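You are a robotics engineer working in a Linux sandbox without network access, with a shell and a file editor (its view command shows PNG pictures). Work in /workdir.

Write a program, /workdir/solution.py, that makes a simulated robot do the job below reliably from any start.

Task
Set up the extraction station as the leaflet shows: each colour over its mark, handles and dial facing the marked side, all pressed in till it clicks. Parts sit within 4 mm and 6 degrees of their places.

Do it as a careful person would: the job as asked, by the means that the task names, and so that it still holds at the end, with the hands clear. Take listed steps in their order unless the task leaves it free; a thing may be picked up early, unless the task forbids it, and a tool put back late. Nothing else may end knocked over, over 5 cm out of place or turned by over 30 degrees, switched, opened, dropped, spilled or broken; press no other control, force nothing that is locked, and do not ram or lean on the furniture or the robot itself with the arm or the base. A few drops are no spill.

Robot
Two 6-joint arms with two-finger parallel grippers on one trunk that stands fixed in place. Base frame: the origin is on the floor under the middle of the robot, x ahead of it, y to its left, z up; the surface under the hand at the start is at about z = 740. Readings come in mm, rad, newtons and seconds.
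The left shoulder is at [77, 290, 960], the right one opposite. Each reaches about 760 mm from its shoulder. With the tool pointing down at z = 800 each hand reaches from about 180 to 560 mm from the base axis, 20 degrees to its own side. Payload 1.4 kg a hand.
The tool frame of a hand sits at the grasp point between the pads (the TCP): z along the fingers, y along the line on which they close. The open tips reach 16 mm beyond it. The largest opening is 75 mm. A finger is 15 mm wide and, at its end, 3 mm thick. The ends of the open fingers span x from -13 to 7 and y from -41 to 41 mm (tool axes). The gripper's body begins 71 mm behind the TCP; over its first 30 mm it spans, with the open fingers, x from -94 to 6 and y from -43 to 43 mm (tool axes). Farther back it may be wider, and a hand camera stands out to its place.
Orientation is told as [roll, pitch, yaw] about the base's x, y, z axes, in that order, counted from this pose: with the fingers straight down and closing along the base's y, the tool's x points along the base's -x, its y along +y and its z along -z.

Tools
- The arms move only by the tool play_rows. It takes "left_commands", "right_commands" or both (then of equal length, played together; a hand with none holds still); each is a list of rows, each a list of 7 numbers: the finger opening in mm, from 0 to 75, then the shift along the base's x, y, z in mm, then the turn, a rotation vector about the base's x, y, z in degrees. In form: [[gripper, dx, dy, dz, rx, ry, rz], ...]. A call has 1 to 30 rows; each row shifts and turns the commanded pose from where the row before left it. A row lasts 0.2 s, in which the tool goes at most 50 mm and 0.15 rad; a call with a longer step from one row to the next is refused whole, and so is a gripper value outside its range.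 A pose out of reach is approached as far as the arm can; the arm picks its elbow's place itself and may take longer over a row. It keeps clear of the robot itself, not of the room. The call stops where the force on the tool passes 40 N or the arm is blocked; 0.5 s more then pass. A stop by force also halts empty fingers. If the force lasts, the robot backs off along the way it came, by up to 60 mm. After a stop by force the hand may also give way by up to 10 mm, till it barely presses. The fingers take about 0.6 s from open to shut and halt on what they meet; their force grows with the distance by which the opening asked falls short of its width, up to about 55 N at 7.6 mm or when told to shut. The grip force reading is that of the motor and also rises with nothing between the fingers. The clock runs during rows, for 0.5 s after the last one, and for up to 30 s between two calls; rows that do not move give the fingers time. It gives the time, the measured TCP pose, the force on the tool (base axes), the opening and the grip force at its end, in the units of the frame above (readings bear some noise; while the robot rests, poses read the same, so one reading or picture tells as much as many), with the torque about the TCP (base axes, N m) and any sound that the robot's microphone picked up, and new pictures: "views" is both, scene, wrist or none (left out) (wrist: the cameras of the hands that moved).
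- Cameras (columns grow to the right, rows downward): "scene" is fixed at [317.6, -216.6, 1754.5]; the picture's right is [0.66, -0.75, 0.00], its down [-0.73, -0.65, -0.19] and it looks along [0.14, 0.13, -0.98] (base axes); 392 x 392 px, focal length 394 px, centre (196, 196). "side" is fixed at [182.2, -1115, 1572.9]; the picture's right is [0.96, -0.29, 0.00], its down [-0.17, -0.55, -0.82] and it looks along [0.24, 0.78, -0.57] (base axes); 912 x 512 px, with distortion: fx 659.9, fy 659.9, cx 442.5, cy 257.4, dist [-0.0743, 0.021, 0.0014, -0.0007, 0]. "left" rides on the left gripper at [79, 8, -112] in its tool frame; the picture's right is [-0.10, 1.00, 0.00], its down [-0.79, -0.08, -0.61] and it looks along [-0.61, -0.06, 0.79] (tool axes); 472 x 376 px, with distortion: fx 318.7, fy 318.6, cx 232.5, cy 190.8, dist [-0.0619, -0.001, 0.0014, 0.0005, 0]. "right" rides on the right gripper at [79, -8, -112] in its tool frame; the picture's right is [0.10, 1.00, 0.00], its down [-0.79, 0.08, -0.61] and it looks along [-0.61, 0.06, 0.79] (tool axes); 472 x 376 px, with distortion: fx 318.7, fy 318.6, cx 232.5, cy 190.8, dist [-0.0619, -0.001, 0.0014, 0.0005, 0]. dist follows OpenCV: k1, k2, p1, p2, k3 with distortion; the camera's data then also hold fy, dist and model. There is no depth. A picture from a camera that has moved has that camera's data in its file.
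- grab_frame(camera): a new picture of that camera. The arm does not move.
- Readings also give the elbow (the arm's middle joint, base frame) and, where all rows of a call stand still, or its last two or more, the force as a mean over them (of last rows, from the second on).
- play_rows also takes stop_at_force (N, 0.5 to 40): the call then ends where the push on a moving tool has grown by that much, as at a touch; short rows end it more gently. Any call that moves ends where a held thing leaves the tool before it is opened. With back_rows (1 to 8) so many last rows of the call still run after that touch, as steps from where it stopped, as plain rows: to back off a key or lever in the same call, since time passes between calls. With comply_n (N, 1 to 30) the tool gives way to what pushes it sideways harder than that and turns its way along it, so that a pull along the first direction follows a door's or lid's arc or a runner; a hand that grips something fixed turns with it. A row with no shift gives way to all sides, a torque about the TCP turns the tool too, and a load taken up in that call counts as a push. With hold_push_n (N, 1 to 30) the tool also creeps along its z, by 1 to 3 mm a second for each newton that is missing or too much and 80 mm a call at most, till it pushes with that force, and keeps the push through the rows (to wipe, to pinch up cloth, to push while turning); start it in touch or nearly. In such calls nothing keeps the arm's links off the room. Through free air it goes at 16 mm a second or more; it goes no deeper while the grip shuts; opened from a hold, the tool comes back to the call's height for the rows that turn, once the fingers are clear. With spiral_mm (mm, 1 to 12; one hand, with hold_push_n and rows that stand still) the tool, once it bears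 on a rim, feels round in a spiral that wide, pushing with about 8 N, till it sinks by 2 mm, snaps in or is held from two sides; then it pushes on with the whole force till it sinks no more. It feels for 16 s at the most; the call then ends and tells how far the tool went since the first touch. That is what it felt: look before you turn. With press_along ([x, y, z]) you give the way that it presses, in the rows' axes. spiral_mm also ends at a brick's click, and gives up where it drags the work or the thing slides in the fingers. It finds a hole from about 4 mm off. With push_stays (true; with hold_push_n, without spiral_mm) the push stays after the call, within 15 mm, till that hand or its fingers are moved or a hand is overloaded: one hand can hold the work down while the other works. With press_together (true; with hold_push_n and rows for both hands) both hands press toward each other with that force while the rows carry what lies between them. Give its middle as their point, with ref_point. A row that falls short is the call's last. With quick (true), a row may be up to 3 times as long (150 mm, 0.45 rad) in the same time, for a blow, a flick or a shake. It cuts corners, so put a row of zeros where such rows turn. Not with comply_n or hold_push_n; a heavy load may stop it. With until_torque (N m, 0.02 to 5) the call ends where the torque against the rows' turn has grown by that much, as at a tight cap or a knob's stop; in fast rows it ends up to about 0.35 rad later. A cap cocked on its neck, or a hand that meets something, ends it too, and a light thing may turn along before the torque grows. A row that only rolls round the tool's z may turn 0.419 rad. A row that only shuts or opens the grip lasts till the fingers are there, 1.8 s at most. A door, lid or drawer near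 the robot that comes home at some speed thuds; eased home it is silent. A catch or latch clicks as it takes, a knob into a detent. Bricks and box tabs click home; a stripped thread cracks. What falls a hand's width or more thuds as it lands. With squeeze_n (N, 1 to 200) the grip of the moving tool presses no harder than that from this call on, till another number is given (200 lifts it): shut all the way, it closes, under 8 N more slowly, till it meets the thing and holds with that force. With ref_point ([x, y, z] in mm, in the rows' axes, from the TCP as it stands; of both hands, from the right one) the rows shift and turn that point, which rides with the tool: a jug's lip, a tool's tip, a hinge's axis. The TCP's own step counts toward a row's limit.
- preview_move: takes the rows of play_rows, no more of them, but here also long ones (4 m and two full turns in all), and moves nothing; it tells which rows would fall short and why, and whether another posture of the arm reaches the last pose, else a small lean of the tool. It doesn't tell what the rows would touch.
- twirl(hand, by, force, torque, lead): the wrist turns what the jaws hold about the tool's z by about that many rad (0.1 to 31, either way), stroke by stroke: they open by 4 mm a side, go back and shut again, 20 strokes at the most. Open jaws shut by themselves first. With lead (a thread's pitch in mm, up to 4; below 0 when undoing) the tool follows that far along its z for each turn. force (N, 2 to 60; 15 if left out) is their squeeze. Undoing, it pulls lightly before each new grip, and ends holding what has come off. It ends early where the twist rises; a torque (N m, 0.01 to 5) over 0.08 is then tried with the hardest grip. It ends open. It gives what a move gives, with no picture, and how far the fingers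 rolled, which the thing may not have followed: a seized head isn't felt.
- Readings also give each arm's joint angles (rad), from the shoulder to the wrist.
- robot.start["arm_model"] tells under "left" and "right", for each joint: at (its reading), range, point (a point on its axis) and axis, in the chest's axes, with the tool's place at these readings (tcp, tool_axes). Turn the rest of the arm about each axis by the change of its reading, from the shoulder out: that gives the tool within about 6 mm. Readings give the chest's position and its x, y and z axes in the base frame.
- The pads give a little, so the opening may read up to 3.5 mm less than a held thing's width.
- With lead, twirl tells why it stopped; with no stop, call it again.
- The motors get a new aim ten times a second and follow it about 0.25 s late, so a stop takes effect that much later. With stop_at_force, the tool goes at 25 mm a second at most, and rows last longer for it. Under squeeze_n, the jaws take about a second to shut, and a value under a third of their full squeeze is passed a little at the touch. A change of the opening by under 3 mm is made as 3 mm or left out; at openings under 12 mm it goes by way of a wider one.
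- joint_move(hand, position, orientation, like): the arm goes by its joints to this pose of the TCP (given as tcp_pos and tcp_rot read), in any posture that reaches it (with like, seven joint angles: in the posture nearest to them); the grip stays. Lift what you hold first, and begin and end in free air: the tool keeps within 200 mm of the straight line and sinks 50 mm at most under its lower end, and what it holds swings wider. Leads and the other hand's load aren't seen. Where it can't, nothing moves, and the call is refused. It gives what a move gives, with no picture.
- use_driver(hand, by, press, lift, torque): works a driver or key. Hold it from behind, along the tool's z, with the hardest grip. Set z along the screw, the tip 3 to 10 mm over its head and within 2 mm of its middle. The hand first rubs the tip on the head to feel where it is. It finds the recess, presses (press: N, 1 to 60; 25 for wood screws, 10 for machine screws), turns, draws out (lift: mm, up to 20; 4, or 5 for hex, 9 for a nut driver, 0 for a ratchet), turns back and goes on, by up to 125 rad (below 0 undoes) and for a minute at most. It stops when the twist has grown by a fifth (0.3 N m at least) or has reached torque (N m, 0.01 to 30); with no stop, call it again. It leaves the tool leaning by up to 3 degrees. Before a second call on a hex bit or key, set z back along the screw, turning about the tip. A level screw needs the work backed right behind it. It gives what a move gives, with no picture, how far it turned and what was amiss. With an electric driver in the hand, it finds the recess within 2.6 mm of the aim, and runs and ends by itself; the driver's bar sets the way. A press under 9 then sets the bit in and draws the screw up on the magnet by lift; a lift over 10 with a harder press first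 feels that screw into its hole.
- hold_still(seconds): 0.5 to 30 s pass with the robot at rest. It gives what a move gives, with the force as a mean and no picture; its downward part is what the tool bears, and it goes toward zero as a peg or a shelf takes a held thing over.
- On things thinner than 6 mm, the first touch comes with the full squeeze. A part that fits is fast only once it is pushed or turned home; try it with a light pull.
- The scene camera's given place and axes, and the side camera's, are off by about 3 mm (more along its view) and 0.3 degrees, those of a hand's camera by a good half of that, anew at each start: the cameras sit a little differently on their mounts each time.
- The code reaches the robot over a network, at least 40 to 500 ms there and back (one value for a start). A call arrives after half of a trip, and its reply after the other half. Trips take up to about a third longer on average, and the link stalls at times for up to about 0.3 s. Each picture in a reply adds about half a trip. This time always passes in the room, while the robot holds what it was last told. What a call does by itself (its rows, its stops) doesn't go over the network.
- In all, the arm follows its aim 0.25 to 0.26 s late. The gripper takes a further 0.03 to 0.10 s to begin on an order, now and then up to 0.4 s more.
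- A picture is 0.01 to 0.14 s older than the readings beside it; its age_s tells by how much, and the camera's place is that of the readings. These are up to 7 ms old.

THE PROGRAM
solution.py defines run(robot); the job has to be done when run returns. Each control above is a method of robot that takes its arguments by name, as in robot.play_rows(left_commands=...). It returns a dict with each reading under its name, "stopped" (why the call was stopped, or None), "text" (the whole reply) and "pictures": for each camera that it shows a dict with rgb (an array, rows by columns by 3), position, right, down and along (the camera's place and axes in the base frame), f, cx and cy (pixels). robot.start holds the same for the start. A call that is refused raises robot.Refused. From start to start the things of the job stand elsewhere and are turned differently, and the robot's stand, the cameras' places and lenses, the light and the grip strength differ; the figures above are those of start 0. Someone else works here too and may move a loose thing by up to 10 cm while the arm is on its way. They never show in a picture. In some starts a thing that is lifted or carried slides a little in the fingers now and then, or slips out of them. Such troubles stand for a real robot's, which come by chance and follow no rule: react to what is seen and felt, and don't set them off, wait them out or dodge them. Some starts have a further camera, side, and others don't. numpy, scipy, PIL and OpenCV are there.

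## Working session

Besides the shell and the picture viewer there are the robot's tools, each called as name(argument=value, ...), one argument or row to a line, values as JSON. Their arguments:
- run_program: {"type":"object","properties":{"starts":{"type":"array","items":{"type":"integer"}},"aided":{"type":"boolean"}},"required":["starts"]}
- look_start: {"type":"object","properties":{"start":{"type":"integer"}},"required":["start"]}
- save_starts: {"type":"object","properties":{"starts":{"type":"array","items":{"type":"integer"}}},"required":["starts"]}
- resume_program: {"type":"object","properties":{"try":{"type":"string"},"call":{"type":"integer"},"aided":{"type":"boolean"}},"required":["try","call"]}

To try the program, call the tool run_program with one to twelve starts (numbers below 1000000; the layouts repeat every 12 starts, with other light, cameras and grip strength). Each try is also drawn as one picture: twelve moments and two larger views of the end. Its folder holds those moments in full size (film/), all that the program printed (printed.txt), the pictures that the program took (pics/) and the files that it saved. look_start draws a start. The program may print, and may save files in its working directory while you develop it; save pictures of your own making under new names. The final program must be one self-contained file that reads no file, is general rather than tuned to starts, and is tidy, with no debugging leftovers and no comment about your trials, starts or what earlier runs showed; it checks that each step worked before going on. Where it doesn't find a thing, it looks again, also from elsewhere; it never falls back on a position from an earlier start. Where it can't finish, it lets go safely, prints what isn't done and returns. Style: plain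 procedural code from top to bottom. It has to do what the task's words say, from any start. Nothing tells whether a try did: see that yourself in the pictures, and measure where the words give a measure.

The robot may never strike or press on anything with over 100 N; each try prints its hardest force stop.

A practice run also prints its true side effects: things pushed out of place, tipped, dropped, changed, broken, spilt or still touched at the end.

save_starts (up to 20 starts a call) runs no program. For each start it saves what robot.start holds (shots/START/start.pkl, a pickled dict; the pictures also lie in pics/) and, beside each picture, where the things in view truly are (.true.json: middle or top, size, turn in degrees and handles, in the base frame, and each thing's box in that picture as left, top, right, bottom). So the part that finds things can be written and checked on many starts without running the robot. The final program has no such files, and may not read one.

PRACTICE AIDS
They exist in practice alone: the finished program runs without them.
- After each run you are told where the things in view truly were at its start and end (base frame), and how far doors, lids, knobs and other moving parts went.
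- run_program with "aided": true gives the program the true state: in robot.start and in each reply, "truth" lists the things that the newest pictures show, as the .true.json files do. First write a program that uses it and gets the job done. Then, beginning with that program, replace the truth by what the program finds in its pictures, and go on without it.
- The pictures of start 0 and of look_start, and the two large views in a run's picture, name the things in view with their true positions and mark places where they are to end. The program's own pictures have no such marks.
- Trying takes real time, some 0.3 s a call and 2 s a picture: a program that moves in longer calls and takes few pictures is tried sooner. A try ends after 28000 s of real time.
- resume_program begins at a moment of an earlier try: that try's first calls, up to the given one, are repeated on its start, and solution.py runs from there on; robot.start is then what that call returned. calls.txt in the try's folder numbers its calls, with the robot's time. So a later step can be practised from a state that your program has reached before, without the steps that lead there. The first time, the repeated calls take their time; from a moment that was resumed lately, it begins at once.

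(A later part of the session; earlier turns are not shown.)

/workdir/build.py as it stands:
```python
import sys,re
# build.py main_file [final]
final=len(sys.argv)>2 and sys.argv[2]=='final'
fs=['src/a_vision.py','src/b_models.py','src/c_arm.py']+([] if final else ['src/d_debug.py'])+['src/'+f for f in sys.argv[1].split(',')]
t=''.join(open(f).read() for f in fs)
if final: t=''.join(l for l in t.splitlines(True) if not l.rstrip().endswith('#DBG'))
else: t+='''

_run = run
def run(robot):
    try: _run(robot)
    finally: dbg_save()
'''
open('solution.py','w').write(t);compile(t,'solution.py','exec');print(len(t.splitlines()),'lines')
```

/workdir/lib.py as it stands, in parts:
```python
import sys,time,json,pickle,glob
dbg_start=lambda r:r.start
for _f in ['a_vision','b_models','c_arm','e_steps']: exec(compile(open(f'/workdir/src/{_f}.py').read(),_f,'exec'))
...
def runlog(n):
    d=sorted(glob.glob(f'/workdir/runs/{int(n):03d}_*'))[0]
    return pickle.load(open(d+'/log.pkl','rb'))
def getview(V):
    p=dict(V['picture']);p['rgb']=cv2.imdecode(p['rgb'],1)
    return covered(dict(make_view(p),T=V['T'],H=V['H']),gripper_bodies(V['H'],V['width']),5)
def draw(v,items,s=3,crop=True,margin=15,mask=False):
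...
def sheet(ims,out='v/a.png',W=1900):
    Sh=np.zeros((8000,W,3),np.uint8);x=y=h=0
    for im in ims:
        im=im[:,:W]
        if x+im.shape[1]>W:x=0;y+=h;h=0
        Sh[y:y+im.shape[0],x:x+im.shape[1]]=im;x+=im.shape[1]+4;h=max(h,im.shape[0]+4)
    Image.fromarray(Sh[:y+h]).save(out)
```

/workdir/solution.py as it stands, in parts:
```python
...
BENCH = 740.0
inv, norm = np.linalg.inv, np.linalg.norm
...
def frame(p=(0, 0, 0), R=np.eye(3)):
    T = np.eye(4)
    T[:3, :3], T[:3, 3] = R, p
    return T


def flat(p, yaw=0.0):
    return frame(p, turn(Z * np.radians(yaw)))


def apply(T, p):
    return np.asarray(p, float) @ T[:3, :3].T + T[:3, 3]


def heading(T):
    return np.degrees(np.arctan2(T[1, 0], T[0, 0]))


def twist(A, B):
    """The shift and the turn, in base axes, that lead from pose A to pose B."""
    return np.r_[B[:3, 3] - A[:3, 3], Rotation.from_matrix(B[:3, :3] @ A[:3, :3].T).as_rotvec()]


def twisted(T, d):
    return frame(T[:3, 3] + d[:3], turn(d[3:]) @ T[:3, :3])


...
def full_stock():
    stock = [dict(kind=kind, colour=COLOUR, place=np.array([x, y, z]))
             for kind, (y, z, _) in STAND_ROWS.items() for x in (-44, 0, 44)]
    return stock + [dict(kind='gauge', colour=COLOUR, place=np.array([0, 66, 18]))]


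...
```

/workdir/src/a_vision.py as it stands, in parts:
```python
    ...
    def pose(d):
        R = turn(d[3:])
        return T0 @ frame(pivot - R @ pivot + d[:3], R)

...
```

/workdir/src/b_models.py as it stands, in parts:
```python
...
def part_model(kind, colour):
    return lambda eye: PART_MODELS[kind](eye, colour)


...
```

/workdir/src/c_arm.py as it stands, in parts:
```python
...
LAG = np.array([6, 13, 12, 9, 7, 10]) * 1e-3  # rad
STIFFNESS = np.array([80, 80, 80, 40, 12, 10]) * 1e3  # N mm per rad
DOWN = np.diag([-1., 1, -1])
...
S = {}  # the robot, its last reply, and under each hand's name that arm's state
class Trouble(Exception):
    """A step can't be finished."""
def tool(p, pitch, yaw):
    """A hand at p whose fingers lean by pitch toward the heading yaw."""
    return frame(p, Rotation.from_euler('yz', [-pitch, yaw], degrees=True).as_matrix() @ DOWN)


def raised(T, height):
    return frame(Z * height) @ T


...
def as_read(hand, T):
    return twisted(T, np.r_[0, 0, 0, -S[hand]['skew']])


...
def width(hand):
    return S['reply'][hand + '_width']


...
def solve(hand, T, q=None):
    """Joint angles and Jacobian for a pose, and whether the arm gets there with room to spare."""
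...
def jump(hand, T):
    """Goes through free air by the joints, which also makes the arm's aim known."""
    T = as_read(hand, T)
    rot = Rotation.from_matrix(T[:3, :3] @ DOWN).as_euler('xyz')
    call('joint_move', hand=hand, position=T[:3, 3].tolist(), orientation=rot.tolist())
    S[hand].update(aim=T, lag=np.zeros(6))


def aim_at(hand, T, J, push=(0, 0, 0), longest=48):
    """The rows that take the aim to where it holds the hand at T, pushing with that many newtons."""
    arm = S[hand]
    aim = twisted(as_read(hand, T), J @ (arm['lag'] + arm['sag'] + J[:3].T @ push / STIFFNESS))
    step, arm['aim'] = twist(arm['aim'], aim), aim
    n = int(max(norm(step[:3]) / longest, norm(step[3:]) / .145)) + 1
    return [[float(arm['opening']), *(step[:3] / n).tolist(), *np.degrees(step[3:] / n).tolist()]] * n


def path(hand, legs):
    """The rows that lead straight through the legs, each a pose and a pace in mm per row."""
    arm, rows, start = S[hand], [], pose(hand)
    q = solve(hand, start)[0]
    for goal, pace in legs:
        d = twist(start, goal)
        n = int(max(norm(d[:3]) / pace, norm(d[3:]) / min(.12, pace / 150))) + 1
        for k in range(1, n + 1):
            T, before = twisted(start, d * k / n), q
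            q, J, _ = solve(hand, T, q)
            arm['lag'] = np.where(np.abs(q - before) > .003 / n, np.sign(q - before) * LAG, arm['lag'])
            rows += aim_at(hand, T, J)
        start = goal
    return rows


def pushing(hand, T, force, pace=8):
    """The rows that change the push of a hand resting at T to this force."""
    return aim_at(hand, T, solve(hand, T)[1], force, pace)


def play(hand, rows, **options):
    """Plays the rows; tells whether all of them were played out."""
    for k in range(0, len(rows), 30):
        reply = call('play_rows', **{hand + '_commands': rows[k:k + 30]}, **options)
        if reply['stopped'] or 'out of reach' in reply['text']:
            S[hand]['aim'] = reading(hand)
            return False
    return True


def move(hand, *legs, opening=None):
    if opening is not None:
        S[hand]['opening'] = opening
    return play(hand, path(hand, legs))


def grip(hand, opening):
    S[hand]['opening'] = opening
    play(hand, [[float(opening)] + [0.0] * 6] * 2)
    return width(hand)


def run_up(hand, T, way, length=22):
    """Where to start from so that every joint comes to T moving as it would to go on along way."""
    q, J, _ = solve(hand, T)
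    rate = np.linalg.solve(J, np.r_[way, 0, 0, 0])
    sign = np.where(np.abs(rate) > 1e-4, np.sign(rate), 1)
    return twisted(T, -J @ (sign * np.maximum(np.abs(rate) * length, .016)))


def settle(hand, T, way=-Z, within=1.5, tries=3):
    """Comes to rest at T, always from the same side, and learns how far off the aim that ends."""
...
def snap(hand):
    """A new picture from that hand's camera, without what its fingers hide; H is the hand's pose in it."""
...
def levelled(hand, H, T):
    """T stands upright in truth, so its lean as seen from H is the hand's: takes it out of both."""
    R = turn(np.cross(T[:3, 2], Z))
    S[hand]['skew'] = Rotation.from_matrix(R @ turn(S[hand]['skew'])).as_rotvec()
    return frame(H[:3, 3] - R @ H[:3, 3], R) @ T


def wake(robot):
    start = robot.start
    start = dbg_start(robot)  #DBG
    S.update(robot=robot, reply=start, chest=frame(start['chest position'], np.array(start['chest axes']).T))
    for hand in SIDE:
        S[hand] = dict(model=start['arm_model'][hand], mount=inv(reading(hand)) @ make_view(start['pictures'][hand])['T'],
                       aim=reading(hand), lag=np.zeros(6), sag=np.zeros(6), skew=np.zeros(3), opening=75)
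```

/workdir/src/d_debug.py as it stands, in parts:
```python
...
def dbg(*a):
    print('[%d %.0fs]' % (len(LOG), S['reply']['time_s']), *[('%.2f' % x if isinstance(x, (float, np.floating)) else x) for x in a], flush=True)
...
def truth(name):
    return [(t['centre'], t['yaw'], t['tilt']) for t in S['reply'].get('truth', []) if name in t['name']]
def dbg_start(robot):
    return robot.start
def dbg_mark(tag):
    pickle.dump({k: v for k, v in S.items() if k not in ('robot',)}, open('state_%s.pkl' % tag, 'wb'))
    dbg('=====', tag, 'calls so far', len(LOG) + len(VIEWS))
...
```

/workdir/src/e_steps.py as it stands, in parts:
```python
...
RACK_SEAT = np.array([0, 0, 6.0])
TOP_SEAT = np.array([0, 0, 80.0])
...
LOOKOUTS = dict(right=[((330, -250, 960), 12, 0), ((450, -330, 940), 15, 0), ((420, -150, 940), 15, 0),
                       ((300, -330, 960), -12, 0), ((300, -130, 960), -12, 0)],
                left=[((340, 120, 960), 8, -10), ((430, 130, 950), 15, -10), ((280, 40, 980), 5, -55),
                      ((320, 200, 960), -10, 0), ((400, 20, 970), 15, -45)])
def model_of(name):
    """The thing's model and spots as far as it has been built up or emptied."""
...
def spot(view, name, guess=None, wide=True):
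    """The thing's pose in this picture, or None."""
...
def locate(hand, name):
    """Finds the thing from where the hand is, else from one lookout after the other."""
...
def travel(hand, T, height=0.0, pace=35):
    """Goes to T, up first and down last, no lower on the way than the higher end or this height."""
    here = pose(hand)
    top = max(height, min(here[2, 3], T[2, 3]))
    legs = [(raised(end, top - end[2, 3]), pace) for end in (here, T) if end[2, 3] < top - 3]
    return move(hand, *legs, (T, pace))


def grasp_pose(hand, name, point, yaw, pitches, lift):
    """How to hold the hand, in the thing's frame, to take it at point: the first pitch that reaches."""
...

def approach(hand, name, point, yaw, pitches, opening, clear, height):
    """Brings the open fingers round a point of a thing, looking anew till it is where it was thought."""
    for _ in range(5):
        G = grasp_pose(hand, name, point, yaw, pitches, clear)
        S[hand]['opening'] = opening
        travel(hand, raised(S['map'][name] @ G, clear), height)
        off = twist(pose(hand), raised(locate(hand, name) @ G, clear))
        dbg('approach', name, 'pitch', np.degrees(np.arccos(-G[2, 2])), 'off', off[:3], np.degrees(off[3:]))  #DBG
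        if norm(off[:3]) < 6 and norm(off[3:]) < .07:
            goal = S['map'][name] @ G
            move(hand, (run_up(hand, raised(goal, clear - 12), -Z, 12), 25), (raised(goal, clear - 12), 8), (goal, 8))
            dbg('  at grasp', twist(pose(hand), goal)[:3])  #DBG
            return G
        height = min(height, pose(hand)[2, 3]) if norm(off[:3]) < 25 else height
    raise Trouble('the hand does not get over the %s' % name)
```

run_program(
  starts=[1],
  aided=true,
)

```text
start 1: the program crashed; ended at 57 s after 41 calls; force stops 0; side effects: sp rack is still touched; picture: runs/007_start1/film.png
truly, at the start (base frame, mm): vacuum tank middle [544.0, -114.0, 786.0], turned -80.0 degrees; collecting rack middle [384.0, -359.0, 780.0], turned -78.0 degrees; tank top middle [678.0, -353.0, 758.0], turned -80.0 degrees; red fraction tube middle [486.0, 99.0, 789.0], turned -92.0 degrees; yellow fraction tube middle [484.0, 55.0, 789.0], turned -92.0 degrees; blue fraction tube middle [487.0, 143.0, 789.0], turned -92.0 degrees; vacuum gauge middle [529.0, 97.0, 788.0], turned -92.0 degrees; red stopcock middle [391.0, 58.0, 775.0], turned -92.0 degrees; red sorbent cartridge middle [440.0, 56.0, 777.0], turned -92.0 degrees; yellow stopcock middle [395.0, 146.0, 775.0], turned -92.0 degrees; yellow sorbent cartridge middle [442.0, 100.0, 777.0], turned -92.0 degrees; blue stopcock middle [393.0, 102.0, 775.0], turned -92.0 degrees; blue sorbent cartridge middle [443.0, 144.0, 777.0], turned -92.0 degrees; stator middle [430.0, 297.0, 751.0], turned -90.0 degrees; stator ring middle [488.0, 635.0, 753.0], turned -90.0 degrees; cartridge stand middle [464.0, 99.0, 753.0], turned -92.0 degrees
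truly, at the end (base frame, mm): vacuum tank middle [280.0, -140.0, 786.0], turned -135.0 degrees; collecting rack middle [303.0, -127.0, 885.0], turned -133.0 degrees; tank top middle [678.0, -353.0, 758.0], turned -80.0 degrees; red fraction tube middle [486.0, 99.0, 789.0], turned -92.0 degrees; yellow fraction tube middle [484.0, 55.0, 789.0], turned -92.0 degrees; blue fraction tube middle [487.0, 143.0, 789.0], turned -92.0 degrees; vacuum gauge middle [529.0, 97.0, 788.0], turned -92.0 degrees; red stopcock middle [391.0, 58.0, 775.0], turned -92.0 degrees; red sorbent cartridge middle [440.0, 56.0, 777.0], turned -92.0 degrees; yellow stopcock middle [395.0, 146.0, 775.0], turned -92.0 degrees; yellow sorbent cartridge middle [442.0, 100.0, 777.0], turned -92.0 degrees; blue stopcock middle [393.0, 102.0, 775.0], turned -92.0 degrees; blue sorbent cartridge middle [443.0, 144.0, 777.0], turned -92.0 degrees; knurled ring nut middle [440.0, 219.0, 765.0], turned -90.0 degrees; cartridge stand middle [464.0, 99.0, 753.0], turned -92.0 degrees; stator middle [430.0, 297.0, 751.0], turned -90.0 degrees
 18s]   see #7 tank [544.  -94.8 747.7] rpy [  1.2   2.3 -78.8] 0.81 100
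[7 18s] approach tank pitch 15.00 off [ 0.7 -3.6  7. ] [-0.  -0.6  0.9]
[8 19s]   see #8 tank [ 543.6 -102.2  745.4] rpy [ -0.2   0.2 -79. ] 0.83 113
[8 19s] approach tank pitch 15.00 off [4.3 0.  6.5] [ 0.1 -0.5 -0.1]
[9 21s]   see #9 tank [ 543.6 -102.5  743.8] rpy [  0.1  -0.1 -79. ] 0.81 82
[9 21s] approach tank pitch 15.00 off [ 0.2  2.4 -3.2] [-0.   0.  -0.1]
[10 24s]   at grasp [ 0.8 -1.3  1.2]
[11 25s] width 5.90 [([544.0, -114.0, 786.0], -80.0, 0)]
[12 26s] [([541.0, -116.0, 788.0], -80.0, 1)] [-3.1, -1.1, -5.8] [ 2.7  0.9 10.2  0.  -0.   0. ]
[13 28s] [([532.0, -124.0, 814.0], -79.0, 5)] [-14.6, -3.4, -9.4] [ 9.2  9.9 27.4  0.1 -0.1 -0. ]
[14 32s] [([297.0, -125.0, 823.0], -136.0, 7)] [4.4, 1.7, -8.3] [17.9 13.8 11.6  0.1 -0.1 -0. ]
[15 35s] [([280.0, -140.0, 787.0], -136.0, 1)] [-8.9, -6.8, 13.7] [35.9 30.5 -2.5  0.1 -0.1  0. ]
[17 38s] [([280.0, -140.0, 786.0], -135.0, 0)]
[17 38s]   see #12 tank [ 308.4 -120.   737.8] rpy [  -0.4    1.3 -131.5] 0.85 124
[18 42s]   see #13 rack [ 382.5 -361.7  740.5] rpy [ -1.5  -0.2 -77.1] 0.98 274
[18 42s] approach rack pitch 10.00 off [-3.1 -0.3  3.2] [ 0.1 -0.3  0.3]
[19 44s]   at grasp [ 0.6 -1.3  2.1]
[20 46s] width 59.10 [([384.0, -359.0, 780.0], -78.0, 0)]
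[21 48s] [([384.0, -357.0, 887.0], -78.0, 0)] [-2.2, 0.0, -3.5] [-0.3 -1.6  1.6 -0.  -0.   0. ]
[21 48s]   see #14 rack [ 384.9 -357.3  849.2] rpy [ -0.4  -0.  -77. ] 0.99 242
[21 48s] held [ 2.5 -0.   3.  -0.   0.   0. ]
[22 51s] ===== rack_over calls so far 37
[23 53s] settle right [0.5 0.5 4.3] [ 0.4 -0.4 -0. ] sag [-0.2 -5.5 -2.4  2.7 -0.8 -0.1]
[24 55s] settle right [-0.  -0.6  1.7] [ 0.1 -0.3 -0.1] sag [-0.5 -9.2 -1.5  3.   0.1  0.1]
[25 56s] settle right [0.2 0.  0.2] [ 0.  -0.1  0.1] sag [-0.4 -9.9 -1.   2.1  0.4 -1.1]
[25 56s]   see #15 tank [ 306.8 -123.2  743.8] rpy [   0.1   -0.1 -131.5] 0.83 123
[25 56s]   no rack in #15
Traceback (most recent call last):
  File "solution.py", line 788, in run
    try: _run(robot)
         ~~~~^^^^^^^
  File "solution.py", line 765, in run
    rel = inv(Tt) @ Tr
          ~~~~~~~~^~~~
ValueError: matmul: Input operand 1 does not have enough dimensions (has 0, gufunc core with signature (n?,k),(k,m?)->(n?,m?) requires 1)
```

```bash
cd /workdir && cat runs/007*/printed.txt
```

```text
[2 3s]   see #0 stand [459.6 122.2 731.5] rpy [ -2.5   2.2 -88.3] 0.92 484
[2 3s]   see #1 rack [ 395.4 -368.5  745.8] rpy [  1.4  -2.8 -77.3] 0.97 268
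[2 3s]   see #2 tank [ 540.5 -102.8  741.4] rpy [ -0.3   0.3 -78.7] 0.92 161
[2 3s]   no top in #3
[3 8s]   no top in #4
[4 11s]   see #5 top [ 678.  -352.9  739.3] rpy [ -0.5  -0.4 -79.1] 1.00 271
[6 16s]   see #6 tank [ 545.5 -101.6  739.8] rpy [ -0.4  -2.3 -79.7] 0.65 75
[6 16s] approach tank pitch 15.00 off [ 2.2  7.2 -3.9] [-0.1  0.6 -0.8]
[7 18s]   see #7 tank [544.  -94.8 747.7] rpy [  1.2   2.3 -78.8] 0.81 100
[7 18s] approach tank pitch 15.00 off [ 0.7 -3.6  7. ] [-0.  -0.6  0.9]
[8 19s]   see #8 tank [ 543.6 -102.2  745.4] rpy [ -0.2   0.2 -79. ] 0.83 113
[8 19s] approach tank pitch 15.00 off [4.3 0.  6.5] [ 0.1 -0.5 -0.1]
[9 21s]   see #9 tank [ 543.6 -102.5  743.8] rpy [  0.1  -0.1 -79. ] 0.81 82
[9 21s] approach tank pitch 15.00 off [ 0.2  2.4 -3.2] [-0.   0.  -0.1]
[10 24s]   at grasp [ 0.8 -1.3  1.2]
[11 25s] width 5.90 [([544.0, -114.0, 786.0], -80.0, 0)]
[12 26s] [([541.0, -116.0, 788.0], -80.0, 1)] [-3.1, -1.1, -5.8] [ 2.7  0.9 10.2  0.  -0.   0. ]
[13 28s] [([532.0, -124.0, 814.0], -79.0, 5)] [-14.6, -3.4, -9.4] [ 9.2  9.9 27.4  0.1 -0.1 -0. ]
[14 32s] [([297.0, -125.0, 823.0], -136.0, 7)] [4.4, 1.7, -8.3] [17.9 13.8 11.6  0.1 -0.1 -0. ]
[15 35s] [([280.0, -140.0, 787.0], -136.0, 1)] [-8.9, -6.8, 13.7] [35.9 30.5 -2.5  0.1 -0.1  0. ]
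[17 38s] [([280.0, -140.0, 786.0], -135.0, 0)]
[17 38s]   see #12 tank [ 308.4 -120.   737.8] rpy [  -0.4    1.3 -131.5] 0.85 124
[18 42s]   see #13 rack [ 382.5 -361.7  740.5] rpy [ -1.5  -0.2 -77.1] 0.98 274
[18 42s] approach rack pitch 10.00 off [-3.1 -0.3  3.2] [ 0.1 -0.3  0.3]
[19 44s]   at grasp [ 0.6 -1.3  2.1]
[20 46s] width 59.10 [([384.0, -359.0, 780.0], -78.0, 0)]
[21 48s] [([384.0, -357.0, 887.0], -78.0, 0)] [-2.2, 0.0, -3.5] [-0.3 -1.6  1.6 -0.  -0.   0. ]
[21 48s]   see #14 rack [ 384.9 -357.3  849.2] rpy [ -0.4  -0.  -77. ] 0.99 242
[21 48s] held [ 2.5 -0.   3.  -0.   0.   0. ]
[22 51s] ===== rack_over calls so far 37
[23 53s] settle right [0.5 0.5 4.3] [ 0.4 -0.4 -0. ] sag [-0.2 -5.5 -2.4  2.7 -0.8 -0.1]
[24 55s] settle right [-0.  -0.6  1.7] [ 0.1 -0.3 -0.1] sag [-0.5 -9.2 -1.5  3.   0.1  0.1]
[25 56s] settle right [0.2 0.  0.2] [ 0.  -0.1  0.1] sag [-0.4 -9.9 -1.   2.1  0.4 -1.1]
[25 56s]   see #15 tank [ 306.8 -123.2  743.8] rpy [   0.1   -0.1 -131.5] 0.83 123
[25 56s]   no rack in #15
Traceback (most recent call last):
  File "solution.py", line 788, in run
    try: _run(robot)
         ~~~~^^^^^^^
  File "solution.py", line 765, in run
    rel = inv(Tt) @ Tr
          ~~~~~~~~^~~~
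ValueError: matmul: Input operand 1 does not have enough dimensions (has 0, gufunc core with signature (n?,k),(k,m?)->(n?,m?) requires 1)
```

```bash
cd /workdir && cat > an4.py <<'E'
from lib import *
L,V=runlog(sys.argv[1]);h=sys.argv[2]
for i in range(int(sys.argv[3]),min(len(L),int(sys.argv[4]))):
    l=L[i];S['reply']=r=l['reply'];S[h]['skew']=np.zeros(3)
    q=solve(h,pose(h))[0];qa,J,_=solve(h,l['state'][h]['aim'])
    print(i+1,'q',np.round(q*100).astype(int),'e',(qa-q)*1e3,'lag',l['state'][h]['lag']*1e3,'F',r[h+'_ft_force'],r[h+'_wrist_torque'],r[h+'_width'],r[h+'_grip_force'])
E
python3 an4.py 7 right 8 25; cat > show.py <<'E'
from lib import *
# show.py run scale ids...
L,V=runlog(sys.argv[1]);s=float(sys.argv[2]);ims=[]
for i in map(int,sys.argv[3:]):
    v=getview(V[i]);it=[]
    for name,T,sh,met,stock,done in V[i].get('fits',[]):
        S.update(stock=stock,done=done);it.append((model_of(name)[0] if isinstance(name,str) else part_model(*name),T))
    im=draw(v,it,s,crop=False);cv2.putText(im,'#%d %s'%(i,V[i]['hand']),(5,25),0,.8,(255,255,0),2);ims.append(im)
sheet(ims)
E
python3 show.py 7 1.33 1 6 9 10 11 12 14 15 3
```

```text
9 q [ 24  95  86 105 163   4] e [ -1.9  24.4 -25.   11.4  -5.1  -5.4] lag [ -6.  13. -12.   9.  -7. -10.] F [-4.2, -0.8, -1.9] [-0.02, -0.06, -0.03] 36.1 0.0
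10 q [ 25  98 100  88 163   5] e [  3.6  10.1  13.2 -11.3   7.4   6.2] lag [ 6. 13. 12. -9.  7. 10.] F [2.6, 0.9, 0.6] [0.03, 0.08, 0.05] 36.1 0.1
11 q [ 25  98 101  87 163   4] e [ 3.3 10.8  5.1 -3.7  9.5  6.8] lag [ 6. 13. 12. -9.  7. 10.] F [1.5, 0.4, 2.3] [0.07, 0.1, 0.06] 5.9 51.3
12 q [ 25  97 100  90 164   5] e [  2.  -22.2 -34.8  27.9  -8.2   3. ] lag [  6. -13. -12.   9.   7.  10.] F [-3.1, -1.1, -5.8] [-0.14, -0.22, -0.04] 5.9 51.3
13 q [ 25  99  84 110 166   3] e [ -3.4 -29.4 -38.6   5.4 -39.8   2.4] lag [ -6.  13. -12.   9.  -7. -10.] F [-14.6, -3.4, -9.4] [-0.53, -0.24, -0.09] 5.9 50.9
14 q [ 64   2 226  91 188 141] e [  3.5 -41.9 -13.3 -33.8   2.   23. ] lag [  6. -13.  12.   9.   7.  10.] F [4.4, 1.7, -8.3] [-0.36, 0.39, 0.06] 5.9 50.8
15 q [ 63  11 239  77 188 142] e [   3.2   40.2   -5.4 -188.   -12.9    9.8] lag [-6. 13. 12. -9. -7. 10.] F [-8.9, -6.8, 13.7] [1.03, -1.13, -0.08] 10.1 50.9
16 q [ 63  13 240  71 188 141] e [   1.9   18.5  -11.6 -127.2  -13.4   14.8] lag [-6. 13. 12. -9. -7. 10.] F [-3.7, -4.3, 5.9] [-0.04, 0.06, -0.04] 30.5 2.5
17 q [ 63  -2 226  99 188 141] e [-1.1 -5.8 -9.   3.6 -6.1 10.4] lag [ -6. -13. -12.   9.  -7.  10.] F [0.4, -0.1, -3.3] [-0.02, -0.05, 0.02] 30.0 0.1
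18 q [-15  32 197  66 154 -37] e [ -3.9   4.7  17.  -10.3  -9.5  -9.5] lag [ -6.  13.  12.  -9.  -7. -10.] F [1.1, 0.5, 2.4] [-0.02, 0.12, -0.12] 75.0 0.1
19 q [-14  41 204  52 155 -37] e [ 3.7  7.1 11.1 -7.4  9.1  8.7] lag [ 6. 13. 12. -9.  7. 10.] F [0.2, -0.6, 2.1] [0.0, 0.06, 0.03] 75.0 0.0
20 q [-14  41 204  52 156 -37] e [ 2.   4.3 11.1 -7.6  5.2  5.3] lag [ 6. 13. 12. -9.  7. 10.] F [2.6, -0.6, 2.7] [0.14, 0.04, 0.04] 59.1 51.3
21 q [-14  24 179  94 156 -36] e [  1.8 -17.6 -12.6  10.9   6.4   1.1] lag [  6. -13. -12.   9.   7.  10.] F [-2.2, 0.0, -3.5] [0.01, -0.05, 0.04] 59.1 51.5
22 q [ 60  15 182 116 178 132] e [  8.    6.9 -11.9   8.3   9.3  12.5] lag [  6.  13. -12.   9.   7.  10.] F [-3.1, -3.3, -3.6] [0.03, -0.02, 0.07] 59.1 50.4
23 q [ 60  17 190 105 178 133] e [ 5.6  2.3  7.1 -3.8  5.3  9.3] lag [ 6. 13. 12. -9.  7. 10.] F [0.9, 0.1, 1.2] [0.02, 0.07, 0.04] 59.1 51.2
24 q [ 60  17 190 106 178 133] e [ 5.3  0.2 11.4 -5.7  7.9 10.2] lag [ 6. 13. 12. -9.  7. 10.] F [0.4, -0.4, 0.5] [0.03, 0.07, 0.04] 59.1 51.3
25 q [ 60  16 190 106 178 133] e [ 5.6  2.6 11.3 -7.7  7.6  7.7] lag [ 6. 13. 12. -9.  7. 10.] F [0.8, 0.7, 1.8] [0.01, 0.03, 0.04] 59.1 50.7
```

View /workdir/v/a.png

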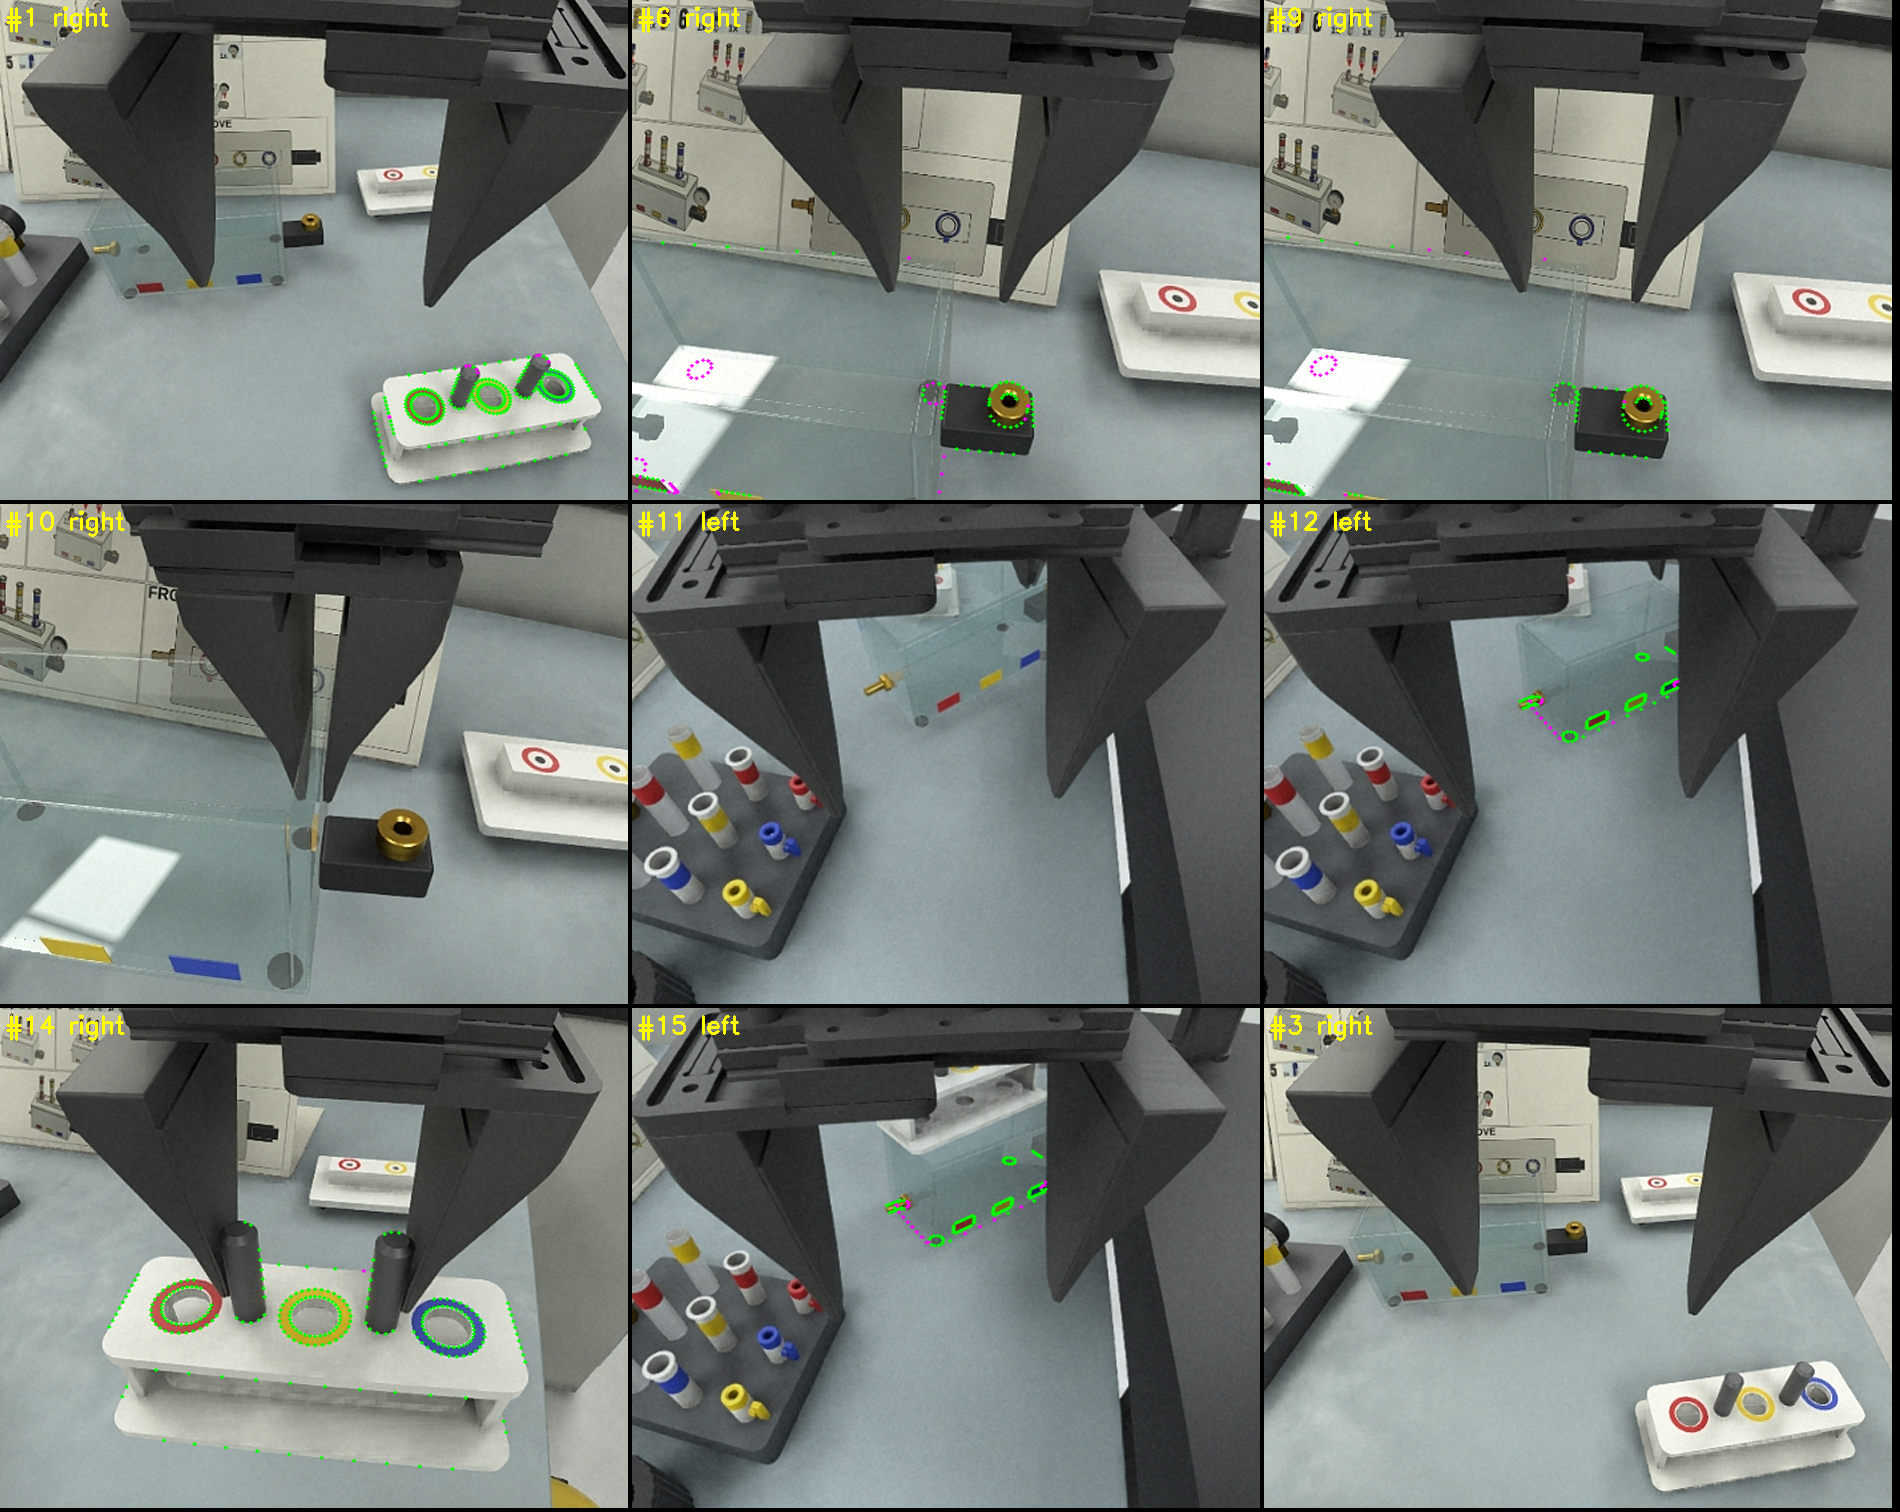

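```bash
cd /workdir
python3 - <<'E'
p='/workdir/src/c_arm.py';t=open(p).read()
t=t.replace("STIFFNESS = np.array([80, 80, 80, 40, 12, 10])","STIFFNESS = np.array([80, 80, 80, 10, 10, 10])")
a=t.index("def aim_at(");b=t.index("def path(")
t=t[:a]+'''def aim_at(hand, T, J, longest=48):
    """The rows that take the aim to where it holds the hand at T, with the force that it is to bring to bear."""
    arm = S[hand]
    wrench = np.r_[arm['force'], np.cross(T[:3, :3] @ arm['lever'], arm['force'])]
    aim = twisted(as_read(hand, T), J @ (arm['lag'] + arm['sag'] + J.T @ wrench / STIFFNESS))
    step, arm['aim'] = twist(arm['aim'], aim), aim
    n = int(max(norm(step[:3]) / longest, norm(step[3:]) / min(.145, longest / 150))) + 1
    return [[float(arm['opening']), *(step[:3] / n).tolist(), *np.degrees(step[3:] / n).tolist()]] * n


'''+t[b:]
a=t.index("def pushing(");b=t.index("def play(")
t=t[:a]+'''def bearing(hand, T, force, lever=None, pace=8):
    """The rows after which a hand resting at T bears on a point of its frame with this force."""
    S[hand].update(force=np.array(force, float), lever=S[hand]['lever'] if lever is None else lever)
    return aim_at(hand, T, solve(hand, T)[1], pace)


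'''+t[b:]
t=t.replace("skew=np.zeros(3), opening=75)","skew=np.zeros(3),\n                       force=np.zeros(3), lever=np.zeros(3), opening=75)")
t=t.replace('''    start = robot.start
    start = dbg_start(robot)  #DBG
''','''    start = robot.start
    if dbg_resume(robot): return  #DBG
''')
open(p,'w').write(t)
p='/workdir/src/d_debug.py';t=open(p).read()
t=t.replace('''def dbg_start(robot):
    return robot.start
''','''STATE = None
def dbg_resume(robot):
    if STATE is None: return False
    import base64
    S.update(pickle.loads(base64.b64decode(STATE)))
    S.update(robot=robot)
    return True
''')
t=t.replace("pickle.dump({k: v for k, v in S.items() if k not in ('robot',)}, open(","pickle.dump(dict({k: v for k, v in S.items() if k not in ('robot',)}, reply={k: v for k, v in S['reply'].items() if k != 'pictures'}, mark=tag), open(")
open(p,'w').write(t)
p='/workdir/lib.py';t=open(p).read()
t=t.replace("dbg_start=lambda r:r.start","dbg_resume=lambda r:False")
open(p,'w').write(t)
p='/workdir/build.py';t=open(p).read()
t=t.replace("open('solution.py','w')","""if len(sys.argv)>2 and not final:
    import base64
    t=t.replace('STATE = None','STATE = %r'%base64.b64encode(open(sys.argv[2],'rb').read()))
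open('solution.py','w')""")
open(p,'w').write(t)
p='/workdir/src/e_steps.py';t=open(p).read()
a=t.index("def approach(")
t=t[:a]+'''def approach(hand, name, point, yaw, pitches, opening, clear, back=0, within=4):
    """Brings the open fingers round a point of a thing, looking anew till it is where it was thought."""
    height = 900
    for _ in range(6):
        G = grasp_pose(hand, name, point, yaw, pitches, clear)
        hover = frame(Z * clear - back * apply(flat((0, 0, 0), yaw), X)) @ G
        S[hand]['opening'] = opening
        travel(hand, S['map'][name] @ hover, height)
        off = twist(S['map'][name] @ hover, locate(hand, name) @ hover)
        dbg('approach', name, 'pitch', np.degrees(np.arccos(-G[2, 2])), 'off', off[:3], np.degrees(off[3:]))  #DBG
        if norm(twist(pose(hand), S['map'][name] @ hover) * [1, 1, .5, 100, 100, 100]) < 3 * within:
            goal = S['map'][name] @ G
            over = raised(goal, clear - 12)
            move(hand, (run_up(hand, over, -Z, 12), 25), (over, 8), (goal, 8))
            dbg('  at grasp', twist(pose(hand), goal)[:3])  #DBG
            return G
        height = 0 if norm(off[:3]) < 25 else 900
    raise Trouble('the hand does not get over the %s' % name)
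'''
open(p,'w').write(t)
E
cat > src/x_main.py <<'E'

WORK = flat((325, -100, BENCH), -135)
def rpy(T): return Rotation.from_matrix(T[:3, :3]).as_euler('xyz', degrees=True)
def watch():
    c = S['map']['tank'][:3, 3]
    yaw = heading(S['map']['tank']) + 50
    travel('left', tool(apply(flat((c[0], c[1], 915), yaw), (-185, 0, 0)), 42, yaw))
def move_tank():
    h = 'right'
    G = approach(h, 'tank', (81, 0, 80), 90, range(10, 55, 5), 40, 45, 50, 5)
    dbg('width', grip(h, 0), truth('tank')[:1])
    H = pose(h)
    G = inv(S['map']['tank']) @ H
    play(h, bearing(h, H, 6 * Z, apply(inv(G), (8, 0, 40))) + path(h, [(raised(H, 20), 8)]))
    dbg(truth('vacuum tank'), S['reply']['right_ft_force'], twist(pose(h), raised(H, 20)))
    move(h, (raised(H, 60), 15))
    dbg(truth('vacuum tank'), S['reply']['right_ft_force'], twist(pose(h), raised(H, 60)))
    move(h, (raised(WORK @ G, 60), 20))
    dbg(truth('vacuum tank'), S['reply']['right_ft_force'], twist(pose(h), raised(WORK @ G, 60)))
    move(h, (raised(WORK @ G, 20), 10), (raised(WORK @ G, 0), 5))
    dbg(truth('vacuum tank'), S['reply']['right_ft_force'], twist(pose(h), WORK @ G))
    play(h, bearing(h, pose(h), -1 * Z))
    dbg(truth('vacuum tank'), S['reply']['right_ft_force'], twist(pose(h), WORK @ G))
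    grip(h, 30)
    S[h]['force'] = 0 * Z
    move(h, (raised(pose(h), 60), 12))
    dbg(truth('vacuum tank'))
    S['map']['tank'] = WORK
    watch()
    locate('left', 'tank')
def bring(name, G, weight, seat, gap, tn):
    h = 'right'
    dbg('width', grip(h, 0), truth(tn))
    H = pose(h)
    S[h].update(force=weight * Z, lever=apply(inv(G), (0, 0, 20)))
    move(h, (raised(H, 20), 8), (raised(H, 110), 20))
    dbg(truth(tn), S['reply']['right_ft_force'], twist(pose(h), raised(H, 110)))
    v = snap(h)
    held = inv(v['H']) @ spot(v, name, v['H'] @ inv(G))
    dbg('held', twist(held, inv(G)))
    goal = S['map']['tank'] @ frame(seat + (gap + 6) * Z) @ inv(held)
    travel(h, raised(goal, 25), goal[2, 3] + 25, 25)
    for k in range(4):
        settle(h, goal)
        v = snap('left')
        Tt = spot(v, 'tank', S['map']['tank'])
        Tr = spot(v, name, Tt @ frame(seat + gap * Z))
        rel = inv(Tt) @ Tr
        dbg('rel', rel[:3, 3], rpy(rel), truth(tn), truth('vacuum tank'))
        tank = levelled(h, pose(h), pose(h) @ held @ inv(rel))
        goal = tank @ frame(seat + gap * Z) @ inv(held)
    snap(h)
    end = tank @ frame(seat) @ inv(held)
    move(h, (run_up(h, goal, -Z), 25), (goal, 7), (raised(goal, -15), 6))
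    dbg('in', twist(pose(h), raised(goal, -15)), truth(tn), S['reply']['right_ft_force'])
    move(h, (end, 7))
    dbg('seat', twist(pose(h), end), truth(tn), S['reply']['right_ft_force'])
    H = pose(h)
    for f in (2, 6, 12, 20):
        play(h, bearing(h, H, -f * Z))
        dbg('push', f, twist(H, pose(h)), truth(tn), S['reply']['right_ft_force'])
    play(h, bearing(h, pose(h), 0 * Z))
    grip(h, min(75, width(h) + 16))
    move(h, (raised(pose(h), 80), 12))
    snap('left'); snap(h)
    dbg(truth(tn), truth('vacuum tank'))
    S['done'].append(name)
    S['map'][name] = S['map']['tank'] @ frame(seat)
def pull_top():
    h = 'right'
    T = S['map']['top']
    G = approach(h, 'top', (0, 22, 36), 90, range(10, 65, 5), 75, 40, 20)
    H = pose(h)
    dbg('hook', truth('tank top'))
    goal = flat((490, -335, T[2, 3]), -110) @ G
    for k in range(1, 6):
        T = twisted(H, twist(H, goal) * k / 5)
        S[h].update(force=np.array([-2, 0, -2.]), lever=16 * Z)
        move(h, (T, 10))
        dbg('pull', twist(pose(h), T), truth('tank top'), S['reply']['right_ft_force'])
    snap(h)
    S[h]['force'] = 0 * Z
    move(h, (frame((8, 0, 10)) @ pose(h), 8), (frame((8, 0, 80)) @ pose(h), 20))
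    S['map']['top'] = goal @ inv(G)
    locate(h, 'top')
def run(robot):
    wake(robot)
    if 'mark' not in S:
        S.update(map={}, stock=full_stock(), done=[])
        jump('left', tool(*LOOKOUTS['left'][0]))
        jump('right', tool(*LOOKOUTS['right'][0]))
        locate('left', 'stand')
        for name in ('rack', 'tank', 'top'):
            locate('right', name)
        move_tank()
        dbg_mark('tank')
    bring('rack', approach('right', 'rack', (0, 0, 70), 90, (10, 20, 30), 75, 45), 2, RACK_SEAT, 92, 'rack')
    dbg_mark('rack')
    pull_top()
    dbg_mark('pulled')
    bring('top', approach('right', 'top', (0, 0, 38), 180, (0, 10), 50, 40), 3, TOP_SEAT, 18, 'tank top')
    dbg_mark('top')
E
python3 build.py e_steps.py,x_main.py
```

```text
836 lines
```

run_program(
  starts=[1],
  aided=true,
)

```text
start 1: the program crashed; ended at 58 s after 35 calls; force stops 0; side effects: sp rack is still touched; picture: runs/008_start1/film.png
truly, at the start (base frame, mm): vacuum tank middle [544.0, -114.0, 786.0], turned -80.0 degrees; collecting rack middle [384.0, -359.0, 780.0], turned -78.0 degrees; tank top middle [678.0, -353.0, 758.0], turned -80.0 degrees; red fraction tube middle [486.0, 99.0, 789.0], turned -92.0 degrees; yellow fraction tube middle [484.0, 55.0, 789.0], turned -92.0 degrees; blue fraction tube middle [487.0, 143.0, 789.0], turned -92.0 degrees; vacuum gauge middle [529.0, 97.0, 788.0], turned -92.0 degrees; red stopcock middle [391.0, 58.0, 775.0], turned -92.0 degrees; red sorbent cartridge middle [440.0, 56.0, 777.0], turned -92.0 degrees; yellow stopcock middle [395.0, 146.0, 775.0], turned -92.0 degrees; yellow sorbent cartridge middle [442.0, 100.0, 777.0], turned -92.0 degrees; blue stopcock middle [393.0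, 102.0, 775.0], turned -92.0 degrees; blue sorbent cartridge middle [443.0, 144.0, 777.0], turned -92.0 degrees; stator middle [430.0, 297.0, 751.0], turned -90.0 degrees; stator ring middle [488.0, 635.0, 753.0], turned -90.0 degrees; cartridge stand middle [464.0, 99.0, 753.0], turned -92.0 degrees
truly, at the end (base frame, mm): vacuum tank middle [311.0, -116.0, 786.0], turned -137.0 degrees; collecting rack middle [316.0, -107.0, 881.0], turned -136.0 degrees; tank top middle [678.0, -353.0, 758.0], turned -80.0 degrees; red fraction tube middle [486.0, 99.0, 789.0], turned -92.0 degrees; yellow fraction tube middle [484.0, 55.0, 789.0], turned -92.0 degrees; blue fraction tube middle [487.0, 143.0, 789.0], turned -92.0 degrees; vacuum gauge middle [529.0, 97.0, 788.0], turned -92.0 degrees; red stopcock middle [391.0, 58.0, 775.0], turned -92.0 degrees; red sorbent cartridge middle [440.0, 56.0, 777.0], turned -92.0 degrees; yellow stopcock middle [395.0, 146.0, 775.0], turned -92.0 degrees; yellow sorbent cartridge middle [442.0, 100.0, 777.0], turned -92.0 degrees; blue stopcock middle [393.0, 102.0, 775.0], turned -92.0 degrees; blue sorbent cartridge middle [443.0, 144.0, 777.0], turned -92.0 degrees; cartridge stand middle [464.0, 99.0, 753.0], turned -92.0 degrees; knurled ring nut middle [440.0, 219.0, 765.0], turned -90.0 degrees; stator middle [430.0, 297.0, 751.0], turned -90.0 degrees
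2s] [([543.0, -114.0, 837.0], -80.0, 2)] [-11.5, -3.2, -10.2] [-0.1  0.   5.5  0.  -0.   0. ]
[10 26s] [([312.0, -116.0, 834.0], -136.0, 3)] [4.3, 1.6, -6.9] [ 3.5  4.7  3.8  0.  -0.  -0. ]
[11 28s] [([311.0, -115.0, 788.0], -137.0, 1)] [-4.2, -5.1, 5.9] [ 6.2  3.3 -6.4  0.  -0.   0. ]
[12 30s] [([311.0, -116.0, 787.0], -137.0, 1)] [-1.5, -3.2, 4.3] [ 8.6  4.  -4.5  0.  -0.   0. ]
[14 34s] [([311.0, -116.0, 786.0], -137.0, 0)]
[15 37s]   see #7 tank [ 324.1 -103.8  732.3] rpy [  -1.9   -1.4 -133.1] 0.79 171
[15 37s] ===== tank calls so far 23
[16 40s]   see #8 rack [ 382.3 -362.4  740.6] rpy [ -1.6  -0.5 -77.1] 0.98 275
[16 40s] approach rack pitch 10.00 off [-2.2 -1.7  2.4] [0.  0.  0.3]
[17 43s]   at grasp [ 2.2 -1.5  1.4]
[18 45s] width 59.10 [([384.0, -359.0, 780.0], -78.0, 0)]
[19 47s] [([386.0, -357.0, 890.0], -78.0, 0)] [-3.1, 0.8, -3.8] [-1.9 -0.7 -0.7  0.   0.   0. ]
[19 47s]   see #9 rack [ 387.3 -357.8  851.3] rpy [  0.3  -0.2 -77. ] 0.99 241
[19 47s] held [ 3.8  0.1  1.4 -0.   0.   0. ]
[21 53s] settle right [ 0.5 -1.9  1. ] [-0.1  0.1  0.1] sag [-2.6 -1.1 -0.6  1.7  0.2 -3.7]
[22 54s] settle right [-0.1 -1.  -0.5] [-0.1  0.2 -0.1] sag [-3.7 -0.3 -0.6  2.7  0.1 -4.3]
[22 54s]   see #10 tank [ 331.6 -104.5  734.7] rpy [   0.1   -0.1 -133.2] 0.79 171
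[22 54s]   see #10 rack [ 342.1 -107.   828.4] rpy [  -0.    -2.7 -131.6] 0.70 193
[22 54s] rel [-5.3  9.6 93.7] [-0.1 -2.6  1.6] [([328.0, -108.0, 876.0], -135.0, 2)] [([311.0, -116.0, 786.0], -137.0, 0)]
[23 57s] settle right [0.4 0.5 0.1] [-0.  -0.1 -0.2] sag [-3.1  0.3 -1.5  3.   0.9 -1.6]
[23 57s]   see #11 tank [ 331.6 -105.2  734.3] rpy [   0.1   -0.1 -133.3] 0.78 168
[23 57s]   no rack in #11
Traceback (most recent call last):
  File "solution.py", line 835, in run
    try: _run(robot)
         ~~~~^^^^^^^
  File "solution.py", line 825, in run
    bring('rack', approach('right', 'rack', (0, 0, 70), 90, (10, 20, 30), 75, 45), 2, RACK_SEAT, 92, 'rack')
    ~~~~~^^^^^^^^^^^^^^^^^^^^^^^^^^^^^^^^^^^^^^^^^^^^^^^^^^^^^^^^^^^^^^^^^^^^^^^^^^^^^^^^^^^^^^^^^^^^^^^^^^^
  File "solution.py", line 776, in bring
    rel = inv(Tt) @ Tr
          ~~~~~~~~^~~~
ValueError: matmul: Input operand 1 does not have enough dimensions (has 0, gufunc core with signature (n?,k),(k,m?)->(n?,m?) requires 1)
```

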